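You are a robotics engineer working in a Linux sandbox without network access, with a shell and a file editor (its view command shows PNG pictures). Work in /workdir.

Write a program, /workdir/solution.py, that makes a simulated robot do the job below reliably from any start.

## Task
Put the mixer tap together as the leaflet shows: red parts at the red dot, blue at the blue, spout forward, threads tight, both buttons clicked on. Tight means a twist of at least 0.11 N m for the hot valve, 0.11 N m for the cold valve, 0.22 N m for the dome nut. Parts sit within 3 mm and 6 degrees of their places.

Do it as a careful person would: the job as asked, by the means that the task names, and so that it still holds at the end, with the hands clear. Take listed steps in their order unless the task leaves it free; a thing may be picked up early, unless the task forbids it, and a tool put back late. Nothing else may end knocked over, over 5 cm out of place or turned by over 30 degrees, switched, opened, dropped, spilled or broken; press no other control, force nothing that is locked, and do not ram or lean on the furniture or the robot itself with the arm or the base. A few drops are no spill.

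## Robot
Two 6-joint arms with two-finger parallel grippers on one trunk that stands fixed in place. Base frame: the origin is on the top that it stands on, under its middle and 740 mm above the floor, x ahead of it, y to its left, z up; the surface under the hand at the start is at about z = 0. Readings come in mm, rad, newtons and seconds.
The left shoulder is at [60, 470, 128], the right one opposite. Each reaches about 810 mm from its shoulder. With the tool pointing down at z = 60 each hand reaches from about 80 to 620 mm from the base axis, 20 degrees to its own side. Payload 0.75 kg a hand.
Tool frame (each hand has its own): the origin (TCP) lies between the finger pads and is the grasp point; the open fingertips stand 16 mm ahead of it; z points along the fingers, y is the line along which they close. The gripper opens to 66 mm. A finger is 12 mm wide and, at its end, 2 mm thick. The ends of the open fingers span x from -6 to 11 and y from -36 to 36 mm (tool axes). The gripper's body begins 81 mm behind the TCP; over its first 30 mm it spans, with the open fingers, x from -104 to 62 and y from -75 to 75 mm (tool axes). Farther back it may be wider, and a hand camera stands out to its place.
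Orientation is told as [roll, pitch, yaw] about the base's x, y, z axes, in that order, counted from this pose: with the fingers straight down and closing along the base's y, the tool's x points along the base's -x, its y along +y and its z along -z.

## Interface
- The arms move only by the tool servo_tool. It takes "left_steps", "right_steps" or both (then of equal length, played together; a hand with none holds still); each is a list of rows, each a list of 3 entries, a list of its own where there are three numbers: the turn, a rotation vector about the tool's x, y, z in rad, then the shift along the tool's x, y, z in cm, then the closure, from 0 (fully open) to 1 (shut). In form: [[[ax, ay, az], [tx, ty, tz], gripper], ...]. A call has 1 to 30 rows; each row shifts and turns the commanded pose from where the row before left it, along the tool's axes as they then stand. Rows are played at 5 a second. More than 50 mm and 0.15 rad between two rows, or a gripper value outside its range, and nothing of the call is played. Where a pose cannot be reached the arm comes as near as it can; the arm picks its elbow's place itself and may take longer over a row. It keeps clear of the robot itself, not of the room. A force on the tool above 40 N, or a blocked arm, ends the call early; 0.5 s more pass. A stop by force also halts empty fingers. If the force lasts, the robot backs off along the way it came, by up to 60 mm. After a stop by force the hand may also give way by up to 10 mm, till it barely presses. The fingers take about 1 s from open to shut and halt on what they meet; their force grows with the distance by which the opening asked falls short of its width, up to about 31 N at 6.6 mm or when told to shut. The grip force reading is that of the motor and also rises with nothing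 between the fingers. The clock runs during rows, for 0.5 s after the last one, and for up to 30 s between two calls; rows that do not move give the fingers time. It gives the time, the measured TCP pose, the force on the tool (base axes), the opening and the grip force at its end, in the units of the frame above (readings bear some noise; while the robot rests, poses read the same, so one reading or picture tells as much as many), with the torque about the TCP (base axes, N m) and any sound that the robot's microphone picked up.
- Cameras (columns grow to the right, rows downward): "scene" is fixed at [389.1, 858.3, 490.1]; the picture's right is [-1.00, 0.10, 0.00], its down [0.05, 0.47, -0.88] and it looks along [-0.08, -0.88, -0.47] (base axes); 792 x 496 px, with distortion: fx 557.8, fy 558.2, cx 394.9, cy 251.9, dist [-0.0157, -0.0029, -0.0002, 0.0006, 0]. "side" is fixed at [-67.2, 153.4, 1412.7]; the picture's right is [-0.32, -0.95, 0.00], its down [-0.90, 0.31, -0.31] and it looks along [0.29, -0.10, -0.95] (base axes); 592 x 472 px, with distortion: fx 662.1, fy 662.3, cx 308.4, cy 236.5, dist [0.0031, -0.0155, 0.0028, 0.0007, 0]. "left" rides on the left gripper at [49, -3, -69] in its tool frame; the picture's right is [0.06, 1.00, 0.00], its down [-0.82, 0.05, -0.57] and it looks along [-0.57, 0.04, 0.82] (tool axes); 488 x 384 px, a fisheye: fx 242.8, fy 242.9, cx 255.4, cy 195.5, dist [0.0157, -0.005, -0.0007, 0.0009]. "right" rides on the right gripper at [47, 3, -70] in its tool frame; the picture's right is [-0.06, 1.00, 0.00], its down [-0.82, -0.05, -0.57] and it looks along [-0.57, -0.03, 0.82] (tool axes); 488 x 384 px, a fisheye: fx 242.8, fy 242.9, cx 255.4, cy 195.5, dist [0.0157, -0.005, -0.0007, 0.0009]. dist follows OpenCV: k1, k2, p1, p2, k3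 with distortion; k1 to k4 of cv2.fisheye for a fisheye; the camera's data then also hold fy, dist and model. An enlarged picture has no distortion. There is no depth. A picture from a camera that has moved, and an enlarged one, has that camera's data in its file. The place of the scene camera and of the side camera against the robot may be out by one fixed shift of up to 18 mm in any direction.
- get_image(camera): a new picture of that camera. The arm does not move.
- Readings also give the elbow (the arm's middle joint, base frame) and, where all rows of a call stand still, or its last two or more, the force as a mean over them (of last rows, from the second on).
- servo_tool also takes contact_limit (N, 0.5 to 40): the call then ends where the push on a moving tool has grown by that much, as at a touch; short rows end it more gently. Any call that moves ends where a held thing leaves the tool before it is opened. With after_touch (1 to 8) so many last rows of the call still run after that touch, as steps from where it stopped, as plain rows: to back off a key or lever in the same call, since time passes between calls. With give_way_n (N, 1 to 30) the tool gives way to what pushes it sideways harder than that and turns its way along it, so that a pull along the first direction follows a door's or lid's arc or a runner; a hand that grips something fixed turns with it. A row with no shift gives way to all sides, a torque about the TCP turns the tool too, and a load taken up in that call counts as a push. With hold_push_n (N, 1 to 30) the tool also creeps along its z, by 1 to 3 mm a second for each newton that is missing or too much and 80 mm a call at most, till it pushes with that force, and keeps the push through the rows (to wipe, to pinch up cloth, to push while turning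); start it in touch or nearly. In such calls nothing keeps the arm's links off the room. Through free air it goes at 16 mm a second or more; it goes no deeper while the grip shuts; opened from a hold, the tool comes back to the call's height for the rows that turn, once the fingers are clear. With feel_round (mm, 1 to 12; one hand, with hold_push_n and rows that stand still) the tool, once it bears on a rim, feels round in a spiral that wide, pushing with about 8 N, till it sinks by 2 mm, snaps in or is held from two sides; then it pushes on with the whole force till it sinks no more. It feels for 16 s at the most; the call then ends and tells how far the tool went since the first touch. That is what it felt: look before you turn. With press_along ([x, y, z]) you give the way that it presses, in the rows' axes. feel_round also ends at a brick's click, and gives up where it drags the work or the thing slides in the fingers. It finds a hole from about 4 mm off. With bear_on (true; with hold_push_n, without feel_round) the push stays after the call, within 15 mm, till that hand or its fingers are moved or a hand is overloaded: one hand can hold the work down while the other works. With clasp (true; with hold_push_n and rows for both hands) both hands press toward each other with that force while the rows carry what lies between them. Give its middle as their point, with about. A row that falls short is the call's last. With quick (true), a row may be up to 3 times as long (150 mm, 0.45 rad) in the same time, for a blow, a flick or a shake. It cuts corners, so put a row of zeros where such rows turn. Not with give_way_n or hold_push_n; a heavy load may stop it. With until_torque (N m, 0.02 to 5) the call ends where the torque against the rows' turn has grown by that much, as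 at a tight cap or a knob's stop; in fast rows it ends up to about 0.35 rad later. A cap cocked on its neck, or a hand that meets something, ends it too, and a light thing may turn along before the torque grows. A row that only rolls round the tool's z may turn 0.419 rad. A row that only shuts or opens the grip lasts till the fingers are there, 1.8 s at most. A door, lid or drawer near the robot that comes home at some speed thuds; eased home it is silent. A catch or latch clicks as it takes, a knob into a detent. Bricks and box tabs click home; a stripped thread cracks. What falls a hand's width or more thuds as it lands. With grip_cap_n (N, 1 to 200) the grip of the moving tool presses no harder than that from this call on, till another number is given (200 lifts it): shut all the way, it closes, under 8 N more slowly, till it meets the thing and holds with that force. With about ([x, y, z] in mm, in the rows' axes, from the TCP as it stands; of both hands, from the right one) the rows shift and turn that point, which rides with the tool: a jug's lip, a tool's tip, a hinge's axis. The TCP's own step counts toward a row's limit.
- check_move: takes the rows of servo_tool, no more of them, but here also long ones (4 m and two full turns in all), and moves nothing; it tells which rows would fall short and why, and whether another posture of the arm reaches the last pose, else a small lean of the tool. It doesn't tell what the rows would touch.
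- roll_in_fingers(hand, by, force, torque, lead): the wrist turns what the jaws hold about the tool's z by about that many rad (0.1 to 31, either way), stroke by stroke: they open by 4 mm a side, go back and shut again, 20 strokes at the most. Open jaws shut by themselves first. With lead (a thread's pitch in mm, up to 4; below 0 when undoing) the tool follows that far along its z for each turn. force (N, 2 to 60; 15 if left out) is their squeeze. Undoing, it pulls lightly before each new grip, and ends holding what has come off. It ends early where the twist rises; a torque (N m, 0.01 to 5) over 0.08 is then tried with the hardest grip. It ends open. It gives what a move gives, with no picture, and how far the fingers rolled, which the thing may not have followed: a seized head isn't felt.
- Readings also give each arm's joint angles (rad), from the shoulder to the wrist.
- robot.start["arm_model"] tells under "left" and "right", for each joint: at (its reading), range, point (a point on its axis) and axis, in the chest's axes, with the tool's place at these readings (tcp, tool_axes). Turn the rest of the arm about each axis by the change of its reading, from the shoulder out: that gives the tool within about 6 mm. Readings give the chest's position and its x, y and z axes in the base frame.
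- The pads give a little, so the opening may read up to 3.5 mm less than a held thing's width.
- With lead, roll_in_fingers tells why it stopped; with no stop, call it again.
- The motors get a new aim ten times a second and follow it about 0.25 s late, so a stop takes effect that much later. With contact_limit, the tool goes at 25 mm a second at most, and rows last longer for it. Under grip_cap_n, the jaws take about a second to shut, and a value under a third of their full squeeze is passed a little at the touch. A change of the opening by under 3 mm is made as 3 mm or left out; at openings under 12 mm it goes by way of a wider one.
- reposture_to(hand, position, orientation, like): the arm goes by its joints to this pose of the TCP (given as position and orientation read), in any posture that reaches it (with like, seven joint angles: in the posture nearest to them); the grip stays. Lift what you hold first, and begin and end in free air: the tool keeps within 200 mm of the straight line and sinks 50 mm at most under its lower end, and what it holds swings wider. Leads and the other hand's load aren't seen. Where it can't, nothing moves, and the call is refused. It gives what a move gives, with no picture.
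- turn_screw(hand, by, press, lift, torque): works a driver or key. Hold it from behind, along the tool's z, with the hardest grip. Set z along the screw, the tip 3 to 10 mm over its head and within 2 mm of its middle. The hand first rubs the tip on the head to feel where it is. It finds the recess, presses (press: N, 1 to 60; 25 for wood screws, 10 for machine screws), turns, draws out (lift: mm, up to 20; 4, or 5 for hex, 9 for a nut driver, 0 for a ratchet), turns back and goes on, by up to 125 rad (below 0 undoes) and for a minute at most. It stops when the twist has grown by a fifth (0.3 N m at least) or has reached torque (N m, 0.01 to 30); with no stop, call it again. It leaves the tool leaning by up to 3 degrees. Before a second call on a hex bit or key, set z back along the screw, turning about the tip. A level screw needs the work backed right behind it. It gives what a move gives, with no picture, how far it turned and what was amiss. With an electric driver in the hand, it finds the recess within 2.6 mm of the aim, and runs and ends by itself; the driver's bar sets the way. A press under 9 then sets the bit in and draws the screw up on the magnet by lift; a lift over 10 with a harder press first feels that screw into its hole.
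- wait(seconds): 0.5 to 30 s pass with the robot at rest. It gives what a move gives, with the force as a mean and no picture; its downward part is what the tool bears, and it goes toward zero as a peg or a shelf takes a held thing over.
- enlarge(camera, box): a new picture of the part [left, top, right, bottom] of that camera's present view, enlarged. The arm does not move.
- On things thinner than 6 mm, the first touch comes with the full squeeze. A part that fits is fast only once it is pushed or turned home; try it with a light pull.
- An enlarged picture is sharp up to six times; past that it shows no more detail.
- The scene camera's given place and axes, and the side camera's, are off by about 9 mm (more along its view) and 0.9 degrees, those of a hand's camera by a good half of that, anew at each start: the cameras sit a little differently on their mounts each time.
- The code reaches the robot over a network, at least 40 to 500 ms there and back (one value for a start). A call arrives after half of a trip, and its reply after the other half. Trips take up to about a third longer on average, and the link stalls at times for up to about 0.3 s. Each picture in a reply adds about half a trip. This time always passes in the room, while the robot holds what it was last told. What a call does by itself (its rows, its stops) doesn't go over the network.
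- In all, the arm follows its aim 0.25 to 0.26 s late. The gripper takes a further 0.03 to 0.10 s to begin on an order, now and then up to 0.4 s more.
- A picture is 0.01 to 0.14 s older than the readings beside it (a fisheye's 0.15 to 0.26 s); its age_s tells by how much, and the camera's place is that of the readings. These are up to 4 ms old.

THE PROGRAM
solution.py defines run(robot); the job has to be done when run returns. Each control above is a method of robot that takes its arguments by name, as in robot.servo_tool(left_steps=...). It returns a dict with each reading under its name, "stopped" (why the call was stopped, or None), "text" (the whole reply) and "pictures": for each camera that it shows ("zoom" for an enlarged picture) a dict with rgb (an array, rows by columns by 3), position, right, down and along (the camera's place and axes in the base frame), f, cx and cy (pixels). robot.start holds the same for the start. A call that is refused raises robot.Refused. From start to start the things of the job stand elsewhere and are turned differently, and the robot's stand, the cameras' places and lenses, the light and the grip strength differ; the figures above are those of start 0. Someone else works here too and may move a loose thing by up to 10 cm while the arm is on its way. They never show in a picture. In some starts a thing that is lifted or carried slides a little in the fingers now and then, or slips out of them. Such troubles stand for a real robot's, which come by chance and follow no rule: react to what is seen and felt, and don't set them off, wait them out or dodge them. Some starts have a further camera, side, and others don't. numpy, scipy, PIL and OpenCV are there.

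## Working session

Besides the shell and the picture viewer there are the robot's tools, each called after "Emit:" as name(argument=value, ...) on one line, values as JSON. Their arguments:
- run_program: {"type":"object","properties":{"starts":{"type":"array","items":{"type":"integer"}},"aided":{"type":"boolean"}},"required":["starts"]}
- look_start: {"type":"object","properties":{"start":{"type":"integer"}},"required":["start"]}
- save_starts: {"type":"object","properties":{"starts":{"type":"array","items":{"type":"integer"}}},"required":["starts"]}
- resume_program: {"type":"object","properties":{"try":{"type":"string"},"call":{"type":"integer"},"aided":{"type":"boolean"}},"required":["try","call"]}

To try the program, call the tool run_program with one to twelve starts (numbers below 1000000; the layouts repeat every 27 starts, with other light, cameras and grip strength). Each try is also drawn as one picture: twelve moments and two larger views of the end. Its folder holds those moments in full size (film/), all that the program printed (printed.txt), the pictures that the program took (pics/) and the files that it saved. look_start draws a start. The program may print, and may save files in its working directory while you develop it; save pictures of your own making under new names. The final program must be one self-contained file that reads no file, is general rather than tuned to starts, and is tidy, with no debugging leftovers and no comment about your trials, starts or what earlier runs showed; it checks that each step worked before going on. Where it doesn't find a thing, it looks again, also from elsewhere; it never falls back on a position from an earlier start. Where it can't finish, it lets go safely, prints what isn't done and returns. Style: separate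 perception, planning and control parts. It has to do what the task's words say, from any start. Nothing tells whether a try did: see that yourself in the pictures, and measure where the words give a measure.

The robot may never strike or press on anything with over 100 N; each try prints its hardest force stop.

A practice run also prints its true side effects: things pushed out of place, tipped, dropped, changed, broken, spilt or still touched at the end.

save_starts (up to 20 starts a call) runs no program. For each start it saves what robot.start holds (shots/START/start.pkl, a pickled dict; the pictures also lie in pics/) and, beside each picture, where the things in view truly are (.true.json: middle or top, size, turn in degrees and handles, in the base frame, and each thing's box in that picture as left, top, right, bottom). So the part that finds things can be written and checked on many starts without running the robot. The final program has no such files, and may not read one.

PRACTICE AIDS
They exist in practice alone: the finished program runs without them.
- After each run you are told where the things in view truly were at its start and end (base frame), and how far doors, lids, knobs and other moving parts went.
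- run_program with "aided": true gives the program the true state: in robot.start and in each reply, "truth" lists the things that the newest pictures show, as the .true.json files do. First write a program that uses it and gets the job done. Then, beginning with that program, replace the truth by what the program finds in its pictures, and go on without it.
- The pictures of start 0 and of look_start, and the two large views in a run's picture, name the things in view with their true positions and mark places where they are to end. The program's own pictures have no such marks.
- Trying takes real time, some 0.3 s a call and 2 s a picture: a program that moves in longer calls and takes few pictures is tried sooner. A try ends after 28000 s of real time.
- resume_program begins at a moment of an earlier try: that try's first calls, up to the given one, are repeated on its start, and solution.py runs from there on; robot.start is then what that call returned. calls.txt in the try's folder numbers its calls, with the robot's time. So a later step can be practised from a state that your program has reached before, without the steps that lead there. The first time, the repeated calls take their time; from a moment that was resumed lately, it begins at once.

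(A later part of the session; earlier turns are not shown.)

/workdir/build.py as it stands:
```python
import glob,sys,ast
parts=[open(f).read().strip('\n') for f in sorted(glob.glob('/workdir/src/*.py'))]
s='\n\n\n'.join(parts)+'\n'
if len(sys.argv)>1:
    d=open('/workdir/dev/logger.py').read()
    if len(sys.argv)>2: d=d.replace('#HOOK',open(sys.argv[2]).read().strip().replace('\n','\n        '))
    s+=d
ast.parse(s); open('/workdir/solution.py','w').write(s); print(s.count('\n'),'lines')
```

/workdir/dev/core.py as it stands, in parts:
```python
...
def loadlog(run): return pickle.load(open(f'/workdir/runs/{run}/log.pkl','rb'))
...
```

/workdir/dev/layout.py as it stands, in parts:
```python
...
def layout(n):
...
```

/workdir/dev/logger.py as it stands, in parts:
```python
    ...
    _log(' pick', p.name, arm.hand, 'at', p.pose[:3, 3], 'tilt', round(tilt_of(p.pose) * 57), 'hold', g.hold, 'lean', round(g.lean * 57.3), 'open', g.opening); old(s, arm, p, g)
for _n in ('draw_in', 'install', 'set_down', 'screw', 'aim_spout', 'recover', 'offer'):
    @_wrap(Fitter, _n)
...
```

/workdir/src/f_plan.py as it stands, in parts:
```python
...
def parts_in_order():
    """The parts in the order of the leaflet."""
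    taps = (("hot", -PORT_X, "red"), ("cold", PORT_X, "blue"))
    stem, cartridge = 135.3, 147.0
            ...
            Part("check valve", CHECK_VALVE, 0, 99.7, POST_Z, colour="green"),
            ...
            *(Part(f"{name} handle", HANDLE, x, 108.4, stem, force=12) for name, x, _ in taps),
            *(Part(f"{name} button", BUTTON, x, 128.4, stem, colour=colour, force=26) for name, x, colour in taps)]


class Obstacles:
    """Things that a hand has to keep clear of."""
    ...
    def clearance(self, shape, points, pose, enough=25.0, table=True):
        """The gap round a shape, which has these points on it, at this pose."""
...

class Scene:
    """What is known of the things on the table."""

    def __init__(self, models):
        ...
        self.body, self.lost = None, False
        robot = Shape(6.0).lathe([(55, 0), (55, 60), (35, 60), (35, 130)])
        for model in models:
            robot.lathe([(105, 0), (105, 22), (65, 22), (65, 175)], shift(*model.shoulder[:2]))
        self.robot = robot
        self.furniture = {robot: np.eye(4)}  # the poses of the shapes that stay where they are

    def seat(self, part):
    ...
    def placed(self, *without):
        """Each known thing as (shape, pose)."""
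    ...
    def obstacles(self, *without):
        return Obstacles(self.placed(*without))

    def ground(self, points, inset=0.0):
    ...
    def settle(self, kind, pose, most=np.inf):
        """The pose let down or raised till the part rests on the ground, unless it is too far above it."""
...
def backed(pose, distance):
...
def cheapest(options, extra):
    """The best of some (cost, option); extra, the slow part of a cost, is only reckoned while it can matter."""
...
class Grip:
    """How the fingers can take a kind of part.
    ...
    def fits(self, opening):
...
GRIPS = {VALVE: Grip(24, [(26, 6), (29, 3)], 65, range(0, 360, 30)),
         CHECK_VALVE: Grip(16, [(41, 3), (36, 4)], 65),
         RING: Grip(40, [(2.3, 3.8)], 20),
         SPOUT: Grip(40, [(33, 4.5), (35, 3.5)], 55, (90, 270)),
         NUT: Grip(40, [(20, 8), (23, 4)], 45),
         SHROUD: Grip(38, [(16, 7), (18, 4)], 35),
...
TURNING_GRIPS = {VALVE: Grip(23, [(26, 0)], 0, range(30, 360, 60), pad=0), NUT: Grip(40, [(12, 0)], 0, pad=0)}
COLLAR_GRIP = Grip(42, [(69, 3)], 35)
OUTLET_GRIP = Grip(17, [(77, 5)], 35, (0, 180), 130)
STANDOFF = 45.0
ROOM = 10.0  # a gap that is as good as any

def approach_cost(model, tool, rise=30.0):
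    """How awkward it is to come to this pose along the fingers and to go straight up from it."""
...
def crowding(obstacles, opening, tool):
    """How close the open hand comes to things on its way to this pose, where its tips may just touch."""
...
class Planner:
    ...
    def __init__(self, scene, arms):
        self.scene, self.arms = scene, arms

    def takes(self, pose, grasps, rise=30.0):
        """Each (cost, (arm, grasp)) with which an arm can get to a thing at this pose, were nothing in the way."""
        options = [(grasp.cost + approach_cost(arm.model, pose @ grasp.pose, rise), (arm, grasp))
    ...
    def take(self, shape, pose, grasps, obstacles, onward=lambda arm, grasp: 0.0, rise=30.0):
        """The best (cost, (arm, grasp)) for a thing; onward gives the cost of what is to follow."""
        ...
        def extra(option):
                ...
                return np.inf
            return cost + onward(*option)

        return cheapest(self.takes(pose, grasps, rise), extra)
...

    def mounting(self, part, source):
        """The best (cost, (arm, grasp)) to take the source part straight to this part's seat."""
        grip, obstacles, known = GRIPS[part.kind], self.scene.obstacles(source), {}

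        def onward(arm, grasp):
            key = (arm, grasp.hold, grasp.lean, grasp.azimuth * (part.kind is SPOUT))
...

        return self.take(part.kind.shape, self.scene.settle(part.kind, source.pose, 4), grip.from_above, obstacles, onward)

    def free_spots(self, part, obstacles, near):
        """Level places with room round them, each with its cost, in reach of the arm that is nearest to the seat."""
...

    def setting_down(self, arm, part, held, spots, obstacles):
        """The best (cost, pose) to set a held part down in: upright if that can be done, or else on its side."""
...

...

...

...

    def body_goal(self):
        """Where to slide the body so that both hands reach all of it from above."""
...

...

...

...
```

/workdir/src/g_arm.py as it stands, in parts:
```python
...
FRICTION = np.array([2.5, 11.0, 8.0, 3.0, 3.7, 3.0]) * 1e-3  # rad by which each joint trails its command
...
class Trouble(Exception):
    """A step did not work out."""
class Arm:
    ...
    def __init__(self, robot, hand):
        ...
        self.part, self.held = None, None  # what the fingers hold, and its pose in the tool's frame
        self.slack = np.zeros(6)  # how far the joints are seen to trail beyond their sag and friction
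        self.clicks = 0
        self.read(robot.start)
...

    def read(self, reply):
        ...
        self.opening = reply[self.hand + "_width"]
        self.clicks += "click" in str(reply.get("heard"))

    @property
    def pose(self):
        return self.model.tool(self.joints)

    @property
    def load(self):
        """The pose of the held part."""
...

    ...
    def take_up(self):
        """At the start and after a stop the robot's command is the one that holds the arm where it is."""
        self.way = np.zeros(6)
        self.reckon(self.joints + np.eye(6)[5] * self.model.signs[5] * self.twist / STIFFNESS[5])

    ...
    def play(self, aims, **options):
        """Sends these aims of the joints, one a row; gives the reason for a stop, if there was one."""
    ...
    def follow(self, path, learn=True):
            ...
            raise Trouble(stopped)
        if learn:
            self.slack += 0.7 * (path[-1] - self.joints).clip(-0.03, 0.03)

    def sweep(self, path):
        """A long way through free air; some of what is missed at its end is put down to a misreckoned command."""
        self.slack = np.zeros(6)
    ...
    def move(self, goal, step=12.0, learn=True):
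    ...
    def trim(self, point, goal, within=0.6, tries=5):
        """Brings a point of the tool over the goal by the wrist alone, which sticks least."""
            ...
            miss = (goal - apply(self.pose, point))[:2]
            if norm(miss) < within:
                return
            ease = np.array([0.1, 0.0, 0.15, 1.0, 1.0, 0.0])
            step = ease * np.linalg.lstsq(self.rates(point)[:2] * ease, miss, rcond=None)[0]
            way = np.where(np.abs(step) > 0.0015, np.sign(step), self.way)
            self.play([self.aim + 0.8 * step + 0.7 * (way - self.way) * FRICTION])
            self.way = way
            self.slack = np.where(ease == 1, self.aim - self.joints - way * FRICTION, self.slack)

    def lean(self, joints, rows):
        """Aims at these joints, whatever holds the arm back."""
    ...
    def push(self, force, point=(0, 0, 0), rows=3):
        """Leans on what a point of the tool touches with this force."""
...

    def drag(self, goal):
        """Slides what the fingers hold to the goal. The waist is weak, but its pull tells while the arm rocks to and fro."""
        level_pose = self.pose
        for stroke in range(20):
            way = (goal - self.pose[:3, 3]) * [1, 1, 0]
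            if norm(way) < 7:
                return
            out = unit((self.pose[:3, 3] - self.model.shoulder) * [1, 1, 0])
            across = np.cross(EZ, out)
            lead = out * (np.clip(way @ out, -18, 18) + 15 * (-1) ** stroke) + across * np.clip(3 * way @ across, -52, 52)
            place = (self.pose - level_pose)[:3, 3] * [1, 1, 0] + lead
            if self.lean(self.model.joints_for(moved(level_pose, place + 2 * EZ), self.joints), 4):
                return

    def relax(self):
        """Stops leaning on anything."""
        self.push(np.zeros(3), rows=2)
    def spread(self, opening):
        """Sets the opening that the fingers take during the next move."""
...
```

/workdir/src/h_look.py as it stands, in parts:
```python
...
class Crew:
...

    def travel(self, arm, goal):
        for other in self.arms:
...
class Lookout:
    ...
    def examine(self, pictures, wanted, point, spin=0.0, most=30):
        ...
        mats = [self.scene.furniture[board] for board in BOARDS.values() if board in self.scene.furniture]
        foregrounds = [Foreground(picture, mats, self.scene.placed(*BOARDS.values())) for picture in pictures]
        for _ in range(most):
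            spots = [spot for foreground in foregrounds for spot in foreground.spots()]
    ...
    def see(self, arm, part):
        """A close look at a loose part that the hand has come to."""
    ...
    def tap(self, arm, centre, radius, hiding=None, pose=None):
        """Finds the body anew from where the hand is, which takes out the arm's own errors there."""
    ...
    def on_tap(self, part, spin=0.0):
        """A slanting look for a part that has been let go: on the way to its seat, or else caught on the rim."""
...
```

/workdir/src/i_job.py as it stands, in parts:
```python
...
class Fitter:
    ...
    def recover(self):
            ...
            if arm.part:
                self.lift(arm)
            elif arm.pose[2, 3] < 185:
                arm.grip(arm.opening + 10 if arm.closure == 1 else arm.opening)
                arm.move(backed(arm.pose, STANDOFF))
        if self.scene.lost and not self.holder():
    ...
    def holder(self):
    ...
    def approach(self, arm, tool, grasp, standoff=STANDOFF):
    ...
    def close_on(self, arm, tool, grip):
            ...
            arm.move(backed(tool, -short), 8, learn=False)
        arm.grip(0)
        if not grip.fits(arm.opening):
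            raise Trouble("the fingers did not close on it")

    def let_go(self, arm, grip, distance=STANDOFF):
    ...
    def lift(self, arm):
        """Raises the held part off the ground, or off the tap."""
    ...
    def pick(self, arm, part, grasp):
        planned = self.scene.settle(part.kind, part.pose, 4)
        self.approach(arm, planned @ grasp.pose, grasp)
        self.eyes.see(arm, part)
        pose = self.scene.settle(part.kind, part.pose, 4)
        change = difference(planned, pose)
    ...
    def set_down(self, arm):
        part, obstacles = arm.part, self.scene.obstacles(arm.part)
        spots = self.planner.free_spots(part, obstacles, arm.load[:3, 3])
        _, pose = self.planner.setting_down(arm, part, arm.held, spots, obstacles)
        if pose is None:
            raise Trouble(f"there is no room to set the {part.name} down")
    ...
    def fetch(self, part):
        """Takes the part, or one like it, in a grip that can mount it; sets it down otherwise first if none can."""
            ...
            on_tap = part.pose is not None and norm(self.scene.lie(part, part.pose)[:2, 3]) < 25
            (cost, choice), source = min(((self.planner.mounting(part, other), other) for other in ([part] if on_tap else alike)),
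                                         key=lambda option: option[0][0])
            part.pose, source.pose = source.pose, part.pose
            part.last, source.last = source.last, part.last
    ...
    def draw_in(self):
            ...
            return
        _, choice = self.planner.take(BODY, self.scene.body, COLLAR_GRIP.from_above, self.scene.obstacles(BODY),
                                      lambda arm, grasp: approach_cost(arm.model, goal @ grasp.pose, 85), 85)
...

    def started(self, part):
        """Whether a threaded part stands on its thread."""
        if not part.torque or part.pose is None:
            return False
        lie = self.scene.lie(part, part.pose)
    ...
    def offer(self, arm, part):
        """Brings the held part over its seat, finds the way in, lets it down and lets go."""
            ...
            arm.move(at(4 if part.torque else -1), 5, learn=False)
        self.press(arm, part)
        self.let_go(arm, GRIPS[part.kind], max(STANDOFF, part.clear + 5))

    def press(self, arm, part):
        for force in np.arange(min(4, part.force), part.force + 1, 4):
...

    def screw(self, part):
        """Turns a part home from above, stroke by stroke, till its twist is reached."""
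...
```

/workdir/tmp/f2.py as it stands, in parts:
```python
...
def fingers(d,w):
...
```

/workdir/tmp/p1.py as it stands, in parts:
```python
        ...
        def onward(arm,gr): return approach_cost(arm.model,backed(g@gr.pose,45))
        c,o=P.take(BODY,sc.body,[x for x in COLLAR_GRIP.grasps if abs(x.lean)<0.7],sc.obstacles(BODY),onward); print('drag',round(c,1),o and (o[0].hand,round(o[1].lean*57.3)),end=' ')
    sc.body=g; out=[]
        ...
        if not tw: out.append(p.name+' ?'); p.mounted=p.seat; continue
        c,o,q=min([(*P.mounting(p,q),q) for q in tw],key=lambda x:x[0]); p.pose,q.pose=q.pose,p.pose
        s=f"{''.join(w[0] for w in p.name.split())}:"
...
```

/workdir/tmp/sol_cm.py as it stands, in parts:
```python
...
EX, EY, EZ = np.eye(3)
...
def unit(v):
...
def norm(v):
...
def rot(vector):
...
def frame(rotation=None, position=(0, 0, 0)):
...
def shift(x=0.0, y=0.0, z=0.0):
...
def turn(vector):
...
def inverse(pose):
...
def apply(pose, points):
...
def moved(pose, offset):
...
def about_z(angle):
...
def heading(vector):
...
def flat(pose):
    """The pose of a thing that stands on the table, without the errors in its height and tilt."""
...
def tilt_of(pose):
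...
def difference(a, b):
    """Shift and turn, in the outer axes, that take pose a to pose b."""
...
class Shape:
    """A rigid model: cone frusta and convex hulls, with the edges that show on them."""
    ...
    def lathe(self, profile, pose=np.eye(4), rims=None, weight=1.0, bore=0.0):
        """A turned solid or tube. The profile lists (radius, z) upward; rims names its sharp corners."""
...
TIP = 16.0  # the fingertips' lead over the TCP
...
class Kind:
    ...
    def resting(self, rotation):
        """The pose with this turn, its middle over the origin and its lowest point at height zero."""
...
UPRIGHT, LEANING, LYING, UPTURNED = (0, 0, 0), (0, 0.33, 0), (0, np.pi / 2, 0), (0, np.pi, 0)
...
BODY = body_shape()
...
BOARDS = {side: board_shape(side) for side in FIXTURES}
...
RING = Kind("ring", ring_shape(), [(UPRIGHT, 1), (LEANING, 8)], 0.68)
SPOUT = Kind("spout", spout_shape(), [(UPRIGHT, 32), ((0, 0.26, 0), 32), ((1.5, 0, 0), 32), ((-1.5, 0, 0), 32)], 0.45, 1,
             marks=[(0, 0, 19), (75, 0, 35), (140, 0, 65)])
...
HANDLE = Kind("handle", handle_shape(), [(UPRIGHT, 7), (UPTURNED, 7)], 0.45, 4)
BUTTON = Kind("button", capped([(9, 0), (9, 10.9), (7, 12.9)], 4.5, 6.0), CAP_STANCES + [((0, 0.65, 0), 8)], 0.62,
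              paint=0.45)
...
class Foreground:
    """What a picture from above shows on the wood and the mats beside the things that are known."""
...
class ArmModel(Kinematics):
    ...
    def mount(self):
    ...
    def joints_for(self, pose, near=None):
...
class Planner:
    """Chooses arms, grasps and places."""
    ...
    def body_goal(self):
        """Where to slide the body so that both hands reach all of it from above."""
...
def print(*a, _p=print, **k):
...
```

```bash
cd /workdir && cp -r src tmp/src_026 && python - <<'E'
import re
def sub(f,a,b,n=1):
    s=open(f).read(); assert s.count(a)>=1,(f,a); assert n!=1 or s.count(a)==1,(f,a,s.count(a)); open(f,'w').write(s.replace(a,b))
F='src/f_plan.py'
sub(F,'''        robot = Shape(6.0).lathe([(55, 0), (55, 60), (35, 60), (35, 130)])
        for model in models:
            robot.lathe([(105, 0), (105, 22), (65, 22), (65, 175)], shift(*model.shoulder[:2]))
        self.robot = robot
        self.furniture = {robot: np.eye(4)}  # the poses of the shapes that stay where they are
''','''        self.furniture = {}  # the poses of the shapes that stay where they are
        self.robot, self.guard = robot_shape(models, 0), robot_shape(models, 30)
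''')
sub(F,'''class Scene:
    """What is known of the things on the table."""
''','''def robot_shape(models, margin):
    """The trunk and the arms' feet; the robot stops a hand that comes within a margin of them."""
    trunk, column = 55 + margin / 3, 65 + margin
    shape = Shape(6.0).lathe([(trunk, 0), (trunk, 60), (trunk - 20, 60), (trunk - 20, 130 + margin / 3)])
    for model in models:
        shape.lathe([(105, 0), (105, 22), (column, 22), (column, 175 + margin)], shift(*model.shoulder[:2]))
    return shape


class Scene:
    """What is known of the things on the table."""
''')
sub(F,'''        return Obstacles(self.placed(*without))
''','''        return Obstacles(self.placed(*without) + [(self.guard, np.eye(4))])
''')
sub(F,'''COLLAR_GRIP = Grip(42, [(69, 3)], 35)
''','''COLLAR_GRIP = Grip(42, [(69, 3)], 35)
PRESSING_GRIP = Grip(0, [(16, 0)], 20, range(0, 360, 30))
''')
sub(F,'''        self.scene, self.arms = scene, arms

    def takes''','''        self.scene, self.arms = scene, arms
        self.failed = []  # poses of a tool at which a grasp did not work

    def takes''')
sub(F,'''            return cost + onward(*option)
''','''            changes = [difference(tool, failed) for failed in self.failed]
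            return cost + onward(*option) + 2 * sum(norm(step[:3]) < 25 and norm(step[3:]) < 0.4 for step in changes)
''')
sub(F,'''    def mounting(self, part, source):
        """The best (cost, (arm, grasp)) to take the source part straight to this part's seat."""
        grip, obstacles, known = GRIPS[part.kind], self.scene.obstacles(source), {}
''','''    def mounting(self, part, pose, obstacles, known):
        """The best (cost, (arm, grasp)) to take such a part from this pose to its seat; known keeps the seatings."""
''')
sub(F,'''        return self.take(part.kind.shape, self.scene.settle(part.kind, source.pose, 4), grip.from_above, obstacles, onward)
''','''        grasps = GRIPS[part.kind].from_above
        return self.take(part.kind.shape, self.scene.settle(part.kind, pose, 4), grasps, obstacles, onward)
''')
a=open(F).read(); i=a.index('    def setting_down'); j=a.index('    def body_goal')
a=a[:i]+'''    def rests(self, part, near):
        """Where and how a part could be set down: (cost, pose, what it would then add to get it mounted)."""
        obstacles, seatings = self.scene.obstacles(part), {}
        kind, spots = part.kind, self.free_spots(part, obstacles, near)

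        def rest(cost, pose):
            @lru_cache(None)
            def onward():
                if obstacles.clearance(kind.shape, kind.cloud, moved(pose, EZ * 6), ROOM) < 4:
                    return np.inf
                return 0.0 if self.mounting(part, pose, obstacles, seatings)[0] < 10 else 12.0
            return cost, pose, onward

        return [rest(cost + place_cost, moved(kind.resting(about_z(k * np.pi / 6) @ rot(vector)), spot))
                for cost, vector in SET_DOWN_STANCES.get(kind, [(0, UPRIGHT), (5, LYING)])
                for k in range(12) for place_cost, spot in spots]

    def setting_down(self, arm, part, held, rests, obstacles):
        """The best (cost, pose) to set a held part down in."""
        options = []
        for cost, pose, onward in rests:
            if part.kind is not SPOUT and tilt_of(pose) > 1:
                pose = pose @ turn(-EZ * heading(held[2, :3]))  # so that the fingers come from above
            options.append((cost + approach_cost(arm.model, pose @ inverse(held)), (pose, onward)))

        def extra(option):
            cost = crowding(obstacles, GRIPS[part.kind].width + 10, option[0] @ inverse(held))
            return cost if cost == np.inf else cost + option[1]()

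        cost, option = cheapest(options, extra)
        return cost, option and option[0]

    def staging(self, part):
        """The best (cost, (arm, grasp)) to take a part and set it down where and as it is easier to mount."""
        obstacles, rests, known = self.scene.obstacles(part), self.rests(part, part.pose[:3, 3]), {}

        def onward(arm, grasp):
            key = (arm, grasp.hold, grasp.lean, grasp.azimuth * (part.kind is SPOUT))
            if key not in known:
                known[key] = self.setting_down(arm, part, inverse(grasp.pose), rests, obstacles)[0]
            return known[key]

        pose = self.scene.settle(part.kind, part.pose, 4)
        return self.take(part.kind.shape, pose, GRIPS[part.kind].grasps, obstacles, onward)

    def dragging(self, goal):
        """The best (cost, (arm, grasp)) to slide the body by its collar, closing along the arm, where it pulls hardest."""
        def onward(arm, grasp):
            tool = goal @ grasp.pose
            out = unit(((goal + self.scene.body)[:3, 3] / 2 - arm.model.shoulder) * [1, 1, 0])
            return approach_cost(arm.model, tool, 85) + 8 * norm(np.cross(tool[:3, 1], out))

        return self.take(BODY, self.scene.body, COLLAR_GRIP.from_above, self.scene.obstacles(BODY), onward, 85)

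'''+a[j:]
open(F,'w').write(a)
sub(F,'''STANDOFF = 45.0
''','''SET_DOWN_STANCES = {RING: [(0, UPRIGHT)], HANDLE: [(0, UPRIGHT)],
                    SPOUT: [(0, (0, 0.26, 0)), (5, (1.5, 0.07, -0.07)), (5, (-1.5, 0.07, 0.07))]}
STANDOFF = 45.0
''')
sub('src/h_look.py','''        foregrounds = [Foreground(picture, mats, self.scene.placed(*BOARDS.values())) for picture in pictures]
''','''        known = self.scene.placed(*BOARDS.values()) + [(self.scene.robot, np.eye(4))]
        foregrounds = [Foreground(picture, mats, known) for picture in pictures]
''')
G='src/g_arm.py'
sub(G,'''        self.slack = np.zeros(6)  # how far the joints are seen to trail beyond their sag and friction
''','')
sub(G,'''        self.clicks += "click" in str(reply.get("heard"))
''','''        self.clicks += any(sound in str(reply.get("heard")) for sound in ("click", "snap"))
''')
sub(G,'''        self.way = np.zeros(6)
        self.reckon''','''        self.way = np.zeros(6)  # the way that each joint last turned
        self.slack = np.zeros(6)  # how far the joints are seen to trail beyond their sag and friction
        self.reckon''')
sub(G,'''        if learn:
            self.slack += 0.7 * (path[-1] - self.joints).clip(-0.03, 0.03)
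''','''        if learn:
            if norm((self.model.tool(path[-1]) - self.pose)[:3, 3]) > 30:
                raise Trouble(f"the {self.hand} hand does not get to where it was sent")
            self.slack = (self.slack + 0.7 * (path[-1] - self.joints).clip(-0.03, 0.03)).clip(-0.04, 0.04)
''')
sub(G,'''            if norm(miss) < within:
                return
''','''            if norm(miss) < within:
                return
            if norm(miss) > 14:
                raise Trouble(f"the {self.hand} hand is held off its place")
''')
sub(G,'''            self.play([self.aim + 0.8 * step + 0.7 * (way - self.way) * FRICTION])
''','''            stopped = self.play([self.aim + 0.8 * step + 0.7 * (way - self.way) * FRICTION])
            if stopped:
                raise Trouble(stopped)
''')
a=open(G).read(); i=a.index('    def drag'); j=a.index('    def relax')
a=a[:i]+'''    def drag(self, goal):
        """Slides what the fingers hold to the goal. The waist is weak, but its pull tells while the arm rocks to and fro."""
        start = self.pose
        for stroke in range(24):
            way = (goal - self.pose[:3, 3]) * [1, 1, 0]
            if norm(way) < 9:
                return
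            out = unit((self.pose[:3, 3] - self.model.shoulder) * [1, 1, 0])
            across = np.cross(EZ, out)
            rocking = 16 * (-1) ** stroke * (abs(way @ across) > 6)
            lead = out * (np.clip(1.5 * way @ out, -16, 16) + rocking) + across * np.clip(3 * way @ across, -45, 45)
            place = (self.pose - start)[:3, 3] * [1, 1, 0] + lead
            if self.lean(self.model.joints_for(moved(start, place + 3 * EZ), self.joints), 4):
                return

'''+a[j:]
open(G,'w').write(a)
J='src/i_job.py'
sub(J,'''        arm.grip(0)
        if not grip.fits(arm.opening):
            raise Trouble("the fingers did not close on it")
''','''        if norm((tool - arm.pose)[:3, 3]) > 6:
            raise Trouble("the fingers do not get round it")
        arm.grip(0)
        if not grip.fits(arm.opening):
            raise Trouble("the fingers did not close on it")
''')
sub(J,'''        self.approach(arm, planned @ grasp.pose, grasp)
        self.eyes.see(arm, part)
''','''        self.planner.failed.append(planned @ grasp.pose)
        self.approach(arm, planned @ grasp.pose, grasp)
        self.eyes.see(arm, part)
''')
sub(J,'''        self.lift(arm)

    def set_down''','''        self.lift(arm)
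        self.planner.failed.pop()

    def set_down''')
sub(J,'''        part, obstacles = arm.part, self.scene.obstacles(arm.part)
        spots = self.planner.free_spots(part, obstacles, arm.load[:3, 3])
        _, pose = self.planner.setting_down(arm, part, arm.held, spots, obstacles)
''','''        part, rests = arm.part, self.planner.rests(arm.part, arm.load[:3, 3])
        _, pose = self.planner.setting_down(arm, part, arm.held, rests, self.scene.obstacles(part))
''')
sub(J,'''            (cost, choice), source = min(((self.planner.mounting(part, other), other) for other in ([part] if on_tap else alike)),
                                         key=lambda option: option[0][0])
''','''            options = [(*self.planner.mounting(part, other.pose, self.scene.obstacles(other), {}), other)
                       for other in ([part] if on_tap else alike)]
            cost, choice, source = min(options, key=lambda option: option[0])
''')
a=open(J).read(); i=a.index("        _, choice = self.planner.take(BODY"); j=a.index('    def started')
a=a[:i]+'''        _, choice = self.planner.dragging(goal)
        if choice is None:
            return
        arm, grasp = choice
        self.approach(arm, self.scene.body @ grasp.pose, grasp, 85)
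        self.eyes.tap(arm, apply(self.scene.body, EZ * 90), 60)
        self.close_on(arm, self.scene.body @ grasp.pose, COLLAR_GRIP)
        held = inverse(arm.pose) @ self.scene.body
        self.scene.lost = True
        arm.drag(arm.pose[:3, 3] + (goal - self.scene.body)[:3, 3] * [1, 1, 0])
        arm.relax()
        self.scene.body, self.scene.lost = flat(arm.pose @ held), not COLLAR_GRIP.fits(arm.opening)
        self.let_go(arm, COLLAR_GRIP, 85)
        if self.scene.lost:
            raise Trouble("the tap body slid out of the fingers")
        self.eyes.tap(arm, apply(self.scene.body, EZ * 90), 60)

    def install(self, part):
        clicks = self.crew.clicks
        if self.holder() or part.pose is None or not self.started(part):
            arm = self.holder() or self.fetch(part)
            self.offer(arm, part)
            self.eyes.on_tap(part)
        if part.torque and self.started(part):
            self.screw(part)
            self.eyes.on_tap(part)
        if part.kind is BUTTON and self.started(part) and self.crew.clicks == clicks:
            self.click(part)
            self.eyes.on_tap(part)
        if part.pose is None:
            raise Trouble(f"the {part.name} is not on the tap")
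        lie = self.scene.lie(part, part.pose)
        if lie[2, 3] > 2.6 or norm(lie[:2, 3]) > 2.5 or tilt_of(lie) > 0.1:
            raise Trouble(f"the {part.name} is not in its seat")
        part.mounted, part.pose, part.done = part.seat @ frame(about_z(heading(lie[:3, 0]))), None, True

'''+a[j:]
open(J,'w').write(a)
sub(J,'''        """Whether a threaded part stands on its thread."""
        if not part.torque or part.pose is None:
''','''        """Whether a part that has to be turned or clicked home stands ready for that."""
        if part.pose is None or not (part.torque or part.kind is BUTTON):
''')
sub(J,'''        self.press(arm, part)
''','''        self.press(arm, part.force, arm.held[:3, 3])
''')
a=open(J).read(); i=a.index("    def press("); j=a.index('    def screw')
a=a[:i]+'''    def press(self, arm, most, point):
        """Presses down ever harder, till there is a click."""
        clicks = arm.clicks
        for force in np.arange(min(4, most), most + 1, 4):
            if arm.push(-EZ * force, point) or arm.clicks > clicks:
                break

    def click(self, part):
        """Presses a button home with the tips of the shut fingers."""
        _, choice = self.planner.take(part.kind.shape, self.scene.seat(part), PRESSING_GRIP.from_above,
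                                      self.scene.obstacles(part))
        if choice is None:
            raise Trouble(f"no hand reaches the {part.name} from above")
        arm, grasp = choice
        self.approach(arm, self.scene.seat(part) @ grasp.pose, grasp)
        self.eyes.tap(arm, part.pose[:3, 3], 58, part, part.pose)
        tool = self.scene.seat(part) @ grasp.pose
        arm.spread(0)
        arm.move(moved(tool, EZ * 5), 6)
        arm.trim(EZ * TIP, apply(tool, EZ * TIP))
        arm.move(moved(tool, EZ * -3), 3, learn=False)
        self.press(arm, 34, EZ * TIP)
        arm.relax()
        arm.move(backed(arm.pose, STANDOFF))

'''+a[j:]
open(J,'w').write(a)
sub('src/h_look.py','''    def travel(self, arm, goal):''','''    @property
    def clicks(self):
        return sum(arm.clicks for arm in self.arms)

    def travel(self, arm, goal):''')
sub(F,"colour=colour, force=26)","colour=colour, force=20)")
sub('tmp/p1.py',"P.mounting(p,q)","P.mounting(p,q.pose,sc.obstacles(q),{})")
a=open('tmp/p1.py').read(); i=a.index("        def onward"); j=a.index("print('drag'")
open('tmp/p1.py','w').write(a[:i]+"        c,o=P.dragging(g); "+a[j:])
E
time python tmp/p1.py $(seq 0 26)
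```

```text
0 body [351. -45.] -> [220. -20.] [515, 478] 0.0s drag 1.6 ('right', 0) hv:l65/6 cv:r65/10 STAGE r100/8(7s) cv:l-10/0 lgr:l0/0 s:r-45/4 ugr:r0/0 dn:l-10/0 hs:l-10/0 cs:r-20/1 hh:r0/0 ch:l0/0 hb:l-10/1 cb:r0/1
1 body [ 397. -119.] -> [230.  10.] [490, 509] 0.0s drag 1.3 ('right', 0) hv:l-45/5 cv:r-45/5 cv:l-10/0 lgr:r0/0 s:r0/0 ugr:l0/0 dn:l0/0 hs:r0/0 cs:l0/0 hh:r0/0 ch:l0/0 hb:l10/2 cb:r-10/1
2 body [274.  25.] -> [230.  10.] [490, 509] 0.1s drag 1.4 ('left', 0) hv: STAGE l100/15 cv:r45/5 cv:l0/0 lgr:r0/0 s:r0/1 ugr:l0/0 dn:l0/0 hs:l0/0 cs:r0/0 hh:l0/0 ch:r0/0 hb:l0/1 cb:r0/1
3 body [368. -19.] -> [250.   0.] [507, 507] 0.0s drag 2.3 ('right', 10) hv:l65/6 cv:r45/6 cv:l0/0 lgr:l0/0 s:r-45/5 ugr:r0/0 dn:l-20/1 hs:l0/0 cs:r0/0 hh:l0/0 ch:r0/0 hb:l0/1 cb:r0/1
4 body [371.   7.] -> [220.  20.] [478, 515] 0.0s drag 3.4 ('left', 20) hv:l45/6 cv: STAGE r100/13 cv:l-55/5 lgr:r0/0 s:r10/1 ugr:l0/0 dn:l-10/1 hs:l0/0 cs:r-10/0 hh:l0/0 ch:r0/0 hb:l0/1 cb:r20/2
5 body [316. -67.] -> [220. -20.] [515, 478] 0.1s drag 1.2 ('right', 0) hv:l65/6 cv:r65/6 cv:l-10/0 lgr:l0/0 s:r0/1 ugr:r0/0 dn:l-10/0 hs:r0/0 cs:l-10/0 hh:r0/0 ch:l-10/1 hb:l0/1 cb: STAGE r100/10
6 body [361.  76.] -> [260.   0.] [511, 511] 0.1s drag 1.0 ('left', 0) hv:l65/7 cv:r55/5 cv:l0/0 lgr:l0/0 s:r-45/5 ugr:r0/0 dn:l0/0 hs:l0/0 cs:r0/0 hh:l0/0 ch:r0/0 hb:l10/2 cb:r0/1
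7 body [430.  64.] -> [210.  30.] [465, 522] 0.1s drag 2.5 ('left', 20) hv:l65/5 cv: STAGE r-80/16 cv:l0/0 lgr:r0/0 s:r-10/1 ugr:l0/0 dn:l0/0 hs:l0/0 cs:r0/0 hh:l0/0 ch:r0/0 hb:l0/1 cb:r0/1
8 body [397.  85.] -> [200.  20.] [471, 510] 0.0s drag 1.5 ('left', 0) hv:l35/6 cv:r55/5 cv:l0/0 lgr:l0/0 s:r0/2 ugr:r0/0 dn:l0/0 hs:l-10/0 cs:r-20/1 hh:r0/0 ch:l0/0 hb:l10/2 cb:r-20/3
9 body [359. -39.] -> [220. -20.] [515, 478] 0.0s drag 1.4 ('right', 0) hv:l-65/6 cv: STAGE r100/8(5s) cv:l-10/0 lgr:l0/0 s:r0/1 ugr:r0/0 dn:l-10/0 hs:r0/0 cs:l0/0 hh:r0/1 ch:l0/0 hb:l-10/1 cb:r0/1
10 body [351.  -3.] -> [230. -10.] [509, 490] 0.0s drag 2.8 ('right', 20) hv:l45/6 cv:r-45/5 cv:l0/0 lgr:r0/0 s:r0/1 ugr:l0/0 dn:l0/0 hs:r0/0 cs:l0/0 hh:r0/0 ch:l0/0 hb:l-10/1 cb:r0/1
11 body [323. -25.] -> [250.   0.] [507, 507] 0.0s drag 1.1 ('right', 0) hv:l-65/8 cv:r45/5 cv:l0/0 lgr:l0/0 s:r0/1 ugr:r0/0 dn:l0/0 hs:l0/0 cs:r0/0 hh:l0/0 ch:r0/0 hb:l0/1 cb:r0/1
12 body [424. -34.] -> [210. -40.] [532, 455] 0.1s drag 4.0 ('right', 35) hv:l65/5 cv:r-65/6 cv:l-55/6 lgr:r0/0 s:r0/1 ugr:l-10/1 dn:l-10/0 hs:l0/0 cs:r0/0 hh:r-10/1 ch:l-20/4 hb:l0/1 cb:r0/1
13 body [333.   0.] -> [240. -10.] [513, 494] 0.1s drag 2.2 ('left', 0) hv:l45/6 cv:r55/5 cv:l55/6 lgr:r0/0 s:r0/1 ugr:l0/0 dn:l-20/1 hs:r0/0 cs:l0/0 hh:l-10/1 ch:r-10/3 hb:l20/3 cb:r-10/2
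14 body [254.  26.] -> [200.  20.] [471, 510] 0.1s drag 1.2 ('right', 0) hv:l65/7 cv:r-45/5 cv:l0/0 lgr:l0/0 s:r0/0 ugr:r0/0 dn:l0/0 hs:r0/0 cs:l0/0 hh:r0/0 ch:l0/0 hb:l-10/1 cb:r20/3
15 body [299. -29.] -> [250.   0.] [507, 507] 0.0s drag 0.8 ('right', 0) hv:l-45/5 cv:r-65/6 cv:l0/0 lgr:r0/0 s:r0/0 ugr:l0/0 dn:l0/0 hs:r0/0 cs:l0/0 hh:r0/0 ch:l0/0 hb:l35/3 cb:r-20/3
16 body [316.  -2.] -> [230. -10.] [509, 490] 0.0s drag 1.8 ('right', 0) hv:l-45/5 cv:r55/6 cv:l0/0 lgr:l0/0 s:r0/1 ugr:r0/0 dn:l0/0 hs:r0/0 cs:l0/0 hh:l-10/1 ch: STAGE r35/8 hb:l-10/2 cb:r0/1
17 body [339.  -8.] -> [230.  20.] [481, 519] 0.0s drag 1.7 ('right', 10) hv:l-45/5 cv: STAGE r-100/13(4s) cv: STAGE l100/10(13s) lgr:l0/0 s:r-10/1 ugr:r0/6 dn:l0/0 hs:l0/0 cs:r-10/1 hh:r0/0 ch:l0/1 hb:l0/1 cb:r-10/2
18 body [379.  88.] -> [270.  30.] [488, 542] 0.2s drag 1.2 ('left', 0) hv:l65/5 cv:r35/5 cv:l0/0 lgr:l0/0 s:r-10/1 ugr:r-10/1 dn:l-10/1 hs:l0/0 cs:r0/0 hh:l0/0 ch:r0/1 hb:l0/1 cb:r0/1
19 body [331.  43.] -> [230.  10.] [490, 509] 0.0s drag 1.2 ('left', 0) hv:l45/5 cv:r65/8 cv:l0/0 lgr:r0/0 s:r0/1 ugr:l0/0 dn:l0/0 hs:l0/0 cs:r0/0 hh:r-10/1 ch:l20/2 hb:l0/1 cb:r0/1
20 body [311.   5.] -> [220. -20.] [515, 478] 0.1s drag 1.5 ('left', 0) hv:r45/6 cv: STAGE r100/14 cv:l-10/0 lgr:l0/0 s:r0/1 ugr:r0/0 dn:l-10/1 hs:r-10/0 cs:l0/0 hh:r0/0 ch:l0/0 hb:l-10/2 cb:r0/1
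21 body [338.  56.] -> [240.   0.] [503, 503] 0.1s drag 1.4 ('left', 0) hv:l35/6 cv:r65/6 cv:l0/0 lgr:r0/0 s:r0/0 ugr:l0/0 dn:l0/0 hs:r0/0 cs:l0/0 hh:l0/0 ch:r-10/1 hb:l0/1 cb:l-10/2
22 body [341. -45.] -> [250.   0.] [507, 507] 0.0s drag 1.0 ('right', 0) hv:l65/7 cv: STAGE r-80/13(5s) cv:l0/0 lgr:l0/0 s:r0/0 ugr:r0/0 dn:l0/0 hs:r0/0 cs:l0/0 hh:r10/0 ch:l0/0 hb:l-20/3 cb:r-10/2
23 body [418. -43.] -> [240.   0.] [503, 503] 0.0s drag 3.0 ('right', 20) hv:l65/8 cv:r35/6 cv:l0/0 lgr:l0/0 s:r0/0 ugr:r0/0 dn:l0/0 hs:l0/0 cs:r0/0 hh:l0/0 ch:r0/0 hb:l0/1 cb:r20/2
24 body [358. -53.] -> [230.  10.] [490, 509] 0.0s drag 1.5 ('right', 0) hv:l45/6 cv: STAGE r-100/12(4s) cv:l0/0 lgr:r0/0 s:r0/1 ugr:l0/0 dn:l0/0 hs:r0/0 cs:l0/0 hh:r0/0 ch:l0/0 hb:l0/1 cb:r-10/2
25 body [422.  -8.] -> [230. -30.] [528, 472] 0.1s drag 5.9 ('right', 35) hv:l-45/6 cv:r55/6 cv:l-10/0 lgr:r0/0 s:r0/0 ugr:l-10/1 dn:l-10/0 hs:l0/0 cs:r0/0 hh:l0/0 ch:r0/0 hb: STAGE l80/10(29s) cb:r0/1
26 body [315. -72.] -> [240.  10.] [494, 513] 0.0s drag 0.8 ('right', 0) hv:l-65/8 cv:r45/5 cv:l0/0 lgr:l0/0 s:r0/1 ugr:r0/0 dn:l0/0 hs:r0/0 cs:l0/0 hh:r0/0 ch:l0/0 hb:l0/1 cb:r-10/3
real	2m31.424s
user	2m28.043s
sys	0m0.239s
```

```bash
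cd /workdir && cat > tmp/p2.py <<'E'
import sys; sys.path.insert(0,'/workdir/dev')
from layout import *
import time
for n in (0,3,6):
  for side in (1,-1):
   for yaw in (0,90,180,270):
    sc,arms=layout(n); P=Planner(sc,arms); sc.body=P.body_goal()
    for p in sc.parts[:4]: p.mounted=p.seat; p.pose=None
    sp=sc.parts[4]; c=apply(sp.pose,SPOUT.centre)*[1,1,0]
    sp.pose=sc.settle(SPOUT,moved(SPOUT.resting(about_z(heading(sp.pose[:3,0])+np.radians(yaw))@rot((1.5*side,0.07,-0.07*side))),c))
    t0=time.time(); s=f'{n} side {side} yaw {yaw}: '
    for k in range(3):
        c,o=P.mounting(sp,sp.pose,sc.obstacles(sp),{})
        s+=f"mount {o[0].hand[0]}{o[1].lean*57.3:.0f}/{c:.0f} " if o else 'mount - '
        if c<10: break
        c,o=P.staging(sp)
        if not o: s+='NONE'; break
        c2,pose=P.setting_down(o[0],sp,inverse(o[1].pose),P.rests(sp,sp.pose[:3,3]),sc.obstacles(sp)); sp.pose=pose
        s+=f"stage {o[0].hand[0]}{o[1].lean*57.3:.0f}/{c:.0f} -> {pose[:2,3].round()} tilt {tilt_of(pose)*57:.0f} "
    print(s,f'({time.time()-t0:.0f}s)',flush=True)
E
python tmp/p2.py
```

```text
0 side 1 yaw 0: mount r-45/4  (0s)
0 side 1 yaw 90: mount r-45/4  (0s)
0 side 1 yaw 180: mount r-45/4  (0s)
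0 side 1 yaw 270: mount r-45/5  (0s)
0 side -1 yaw 0: mount r35/5  (0s)
0 side -1 yaw 90: mount r35/7  (0s)
0 side -1 yaw 180: mount r35/5  (0s)
0 side -1 yaw 270: mount r-45/5  (0s)
3 side 1 yaw 0: mount r-45/4  (0s)
3 side 1 yaw 90: mount r-45/4  (0s)
3 side 1 yaw 180: mount r55/8  (0s)
3 side 1 yaw 270: mount r-45/4  (0s)
3 side -1 yaw 0: mount - stage r-45/10 -> [ 22. 161.] tilt 15 mount l0/2  (3s)
3 side -1 yaw 90: mount - stage r-45/8 -> [336. 125.] tilt 15 mount l0/1  (3s)
3 side -1 yaw 180: mount - stage r-45/11 -> [ 22. 161.] tilt 15 mount l0/2  (3s)
3 side -1 yaw 270: mount - stage r-45/8 -> [ 22. 161.] tilt 15 mount l0/2  (3s)
6 side 1 yaw 0: mount r-45/4  (0s)
6 side 1 yaw 90: mount r-45/4  (0s)
6 side 1 yaw 180: mount r-45/5  (0s)
6 side 1 yaw 270: mount - stage r-65/12 -> [494. 150.] tilt 15 mount l0/1  (1s)
6 side -1 yaw 0: mount - stage r-45/8 -> [76. 82.] tilt 15 mount l0/1  (4s)
6 side -1 yaw 90: mount - stage r-65/12 -> [361. 150.] tilt 15 mount l0/1  (1s)
6 side -1 yaw 180: mount - stage r-45/7 -> [76. 82.] tilt 15 mount l0/1  (3s)
6 side -1 yaw 270: mount - stage r-55/8 -> [ 51. 107.] tilt 15 mount l0/1  (1s)
```

```bash
cd /workdir && cat > tmp/p3.py <<'E'
import sys; sys.path.insert(0,'/workdir/dev')
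from layout import *
sc,arms=layout(0); P=Planner(sc,arms); sc.body=frame(about_z(np.radians(170)),(222,-15,0))
for p in sc.parts[:4]: p.mounted=p.seat; p.pose=None
sp=sc.parts[4]
d=loadlog('026_start27'); f=[x for x in d['fits'] if x[0]=='find' and x[2]=='spout']; sp.pose=f[1][-1]; s=''
for k in range(3):
        c,o=P.mounting(sp,sp.pose,sc.obstacles(sp),{})
        s+=f"mount {o[0].hand[0]}{o[1].lean*57.3:.0f}/{c:.0f} " if o else 'mount - '
        if c<10: break
        c,o=P.staging(sp)
        if not o: s+='NONE'; break
        c2,pose=P.setting_down(o[0],sp,inverse(o[1].pose),P.rests(sp,sp.pose[:3,3]),sc.obstacles(sp)); sp.pose=pose
        s+=f"stage {o[0].hand[0]}{o[1].lean*57.3:.0f}/{c:.0f} -> {pose[:2,3].round()} tilt {tilt_of(pose)*57:.0f} "
print(s)
E
python tmp/p3.py; python - <<'E'
s=open('/workdir/dev/logger.py').read()
s=s.replace("('draw_in', 'install', 'set_down', 'screw', 'aim_spout', 'recover', 'offer')","('draw_in', 'install', 'set_down', 'screw', 'aim_spout', 'recover', 'offer', 'click')")
open('/workdir/dev/logger.py','w').write(s)
E
python build.py dev
```

```text
mount - stage r80/7 -> [ 326. -228.] tilt 86 mount r35/5 
2480 lines
```

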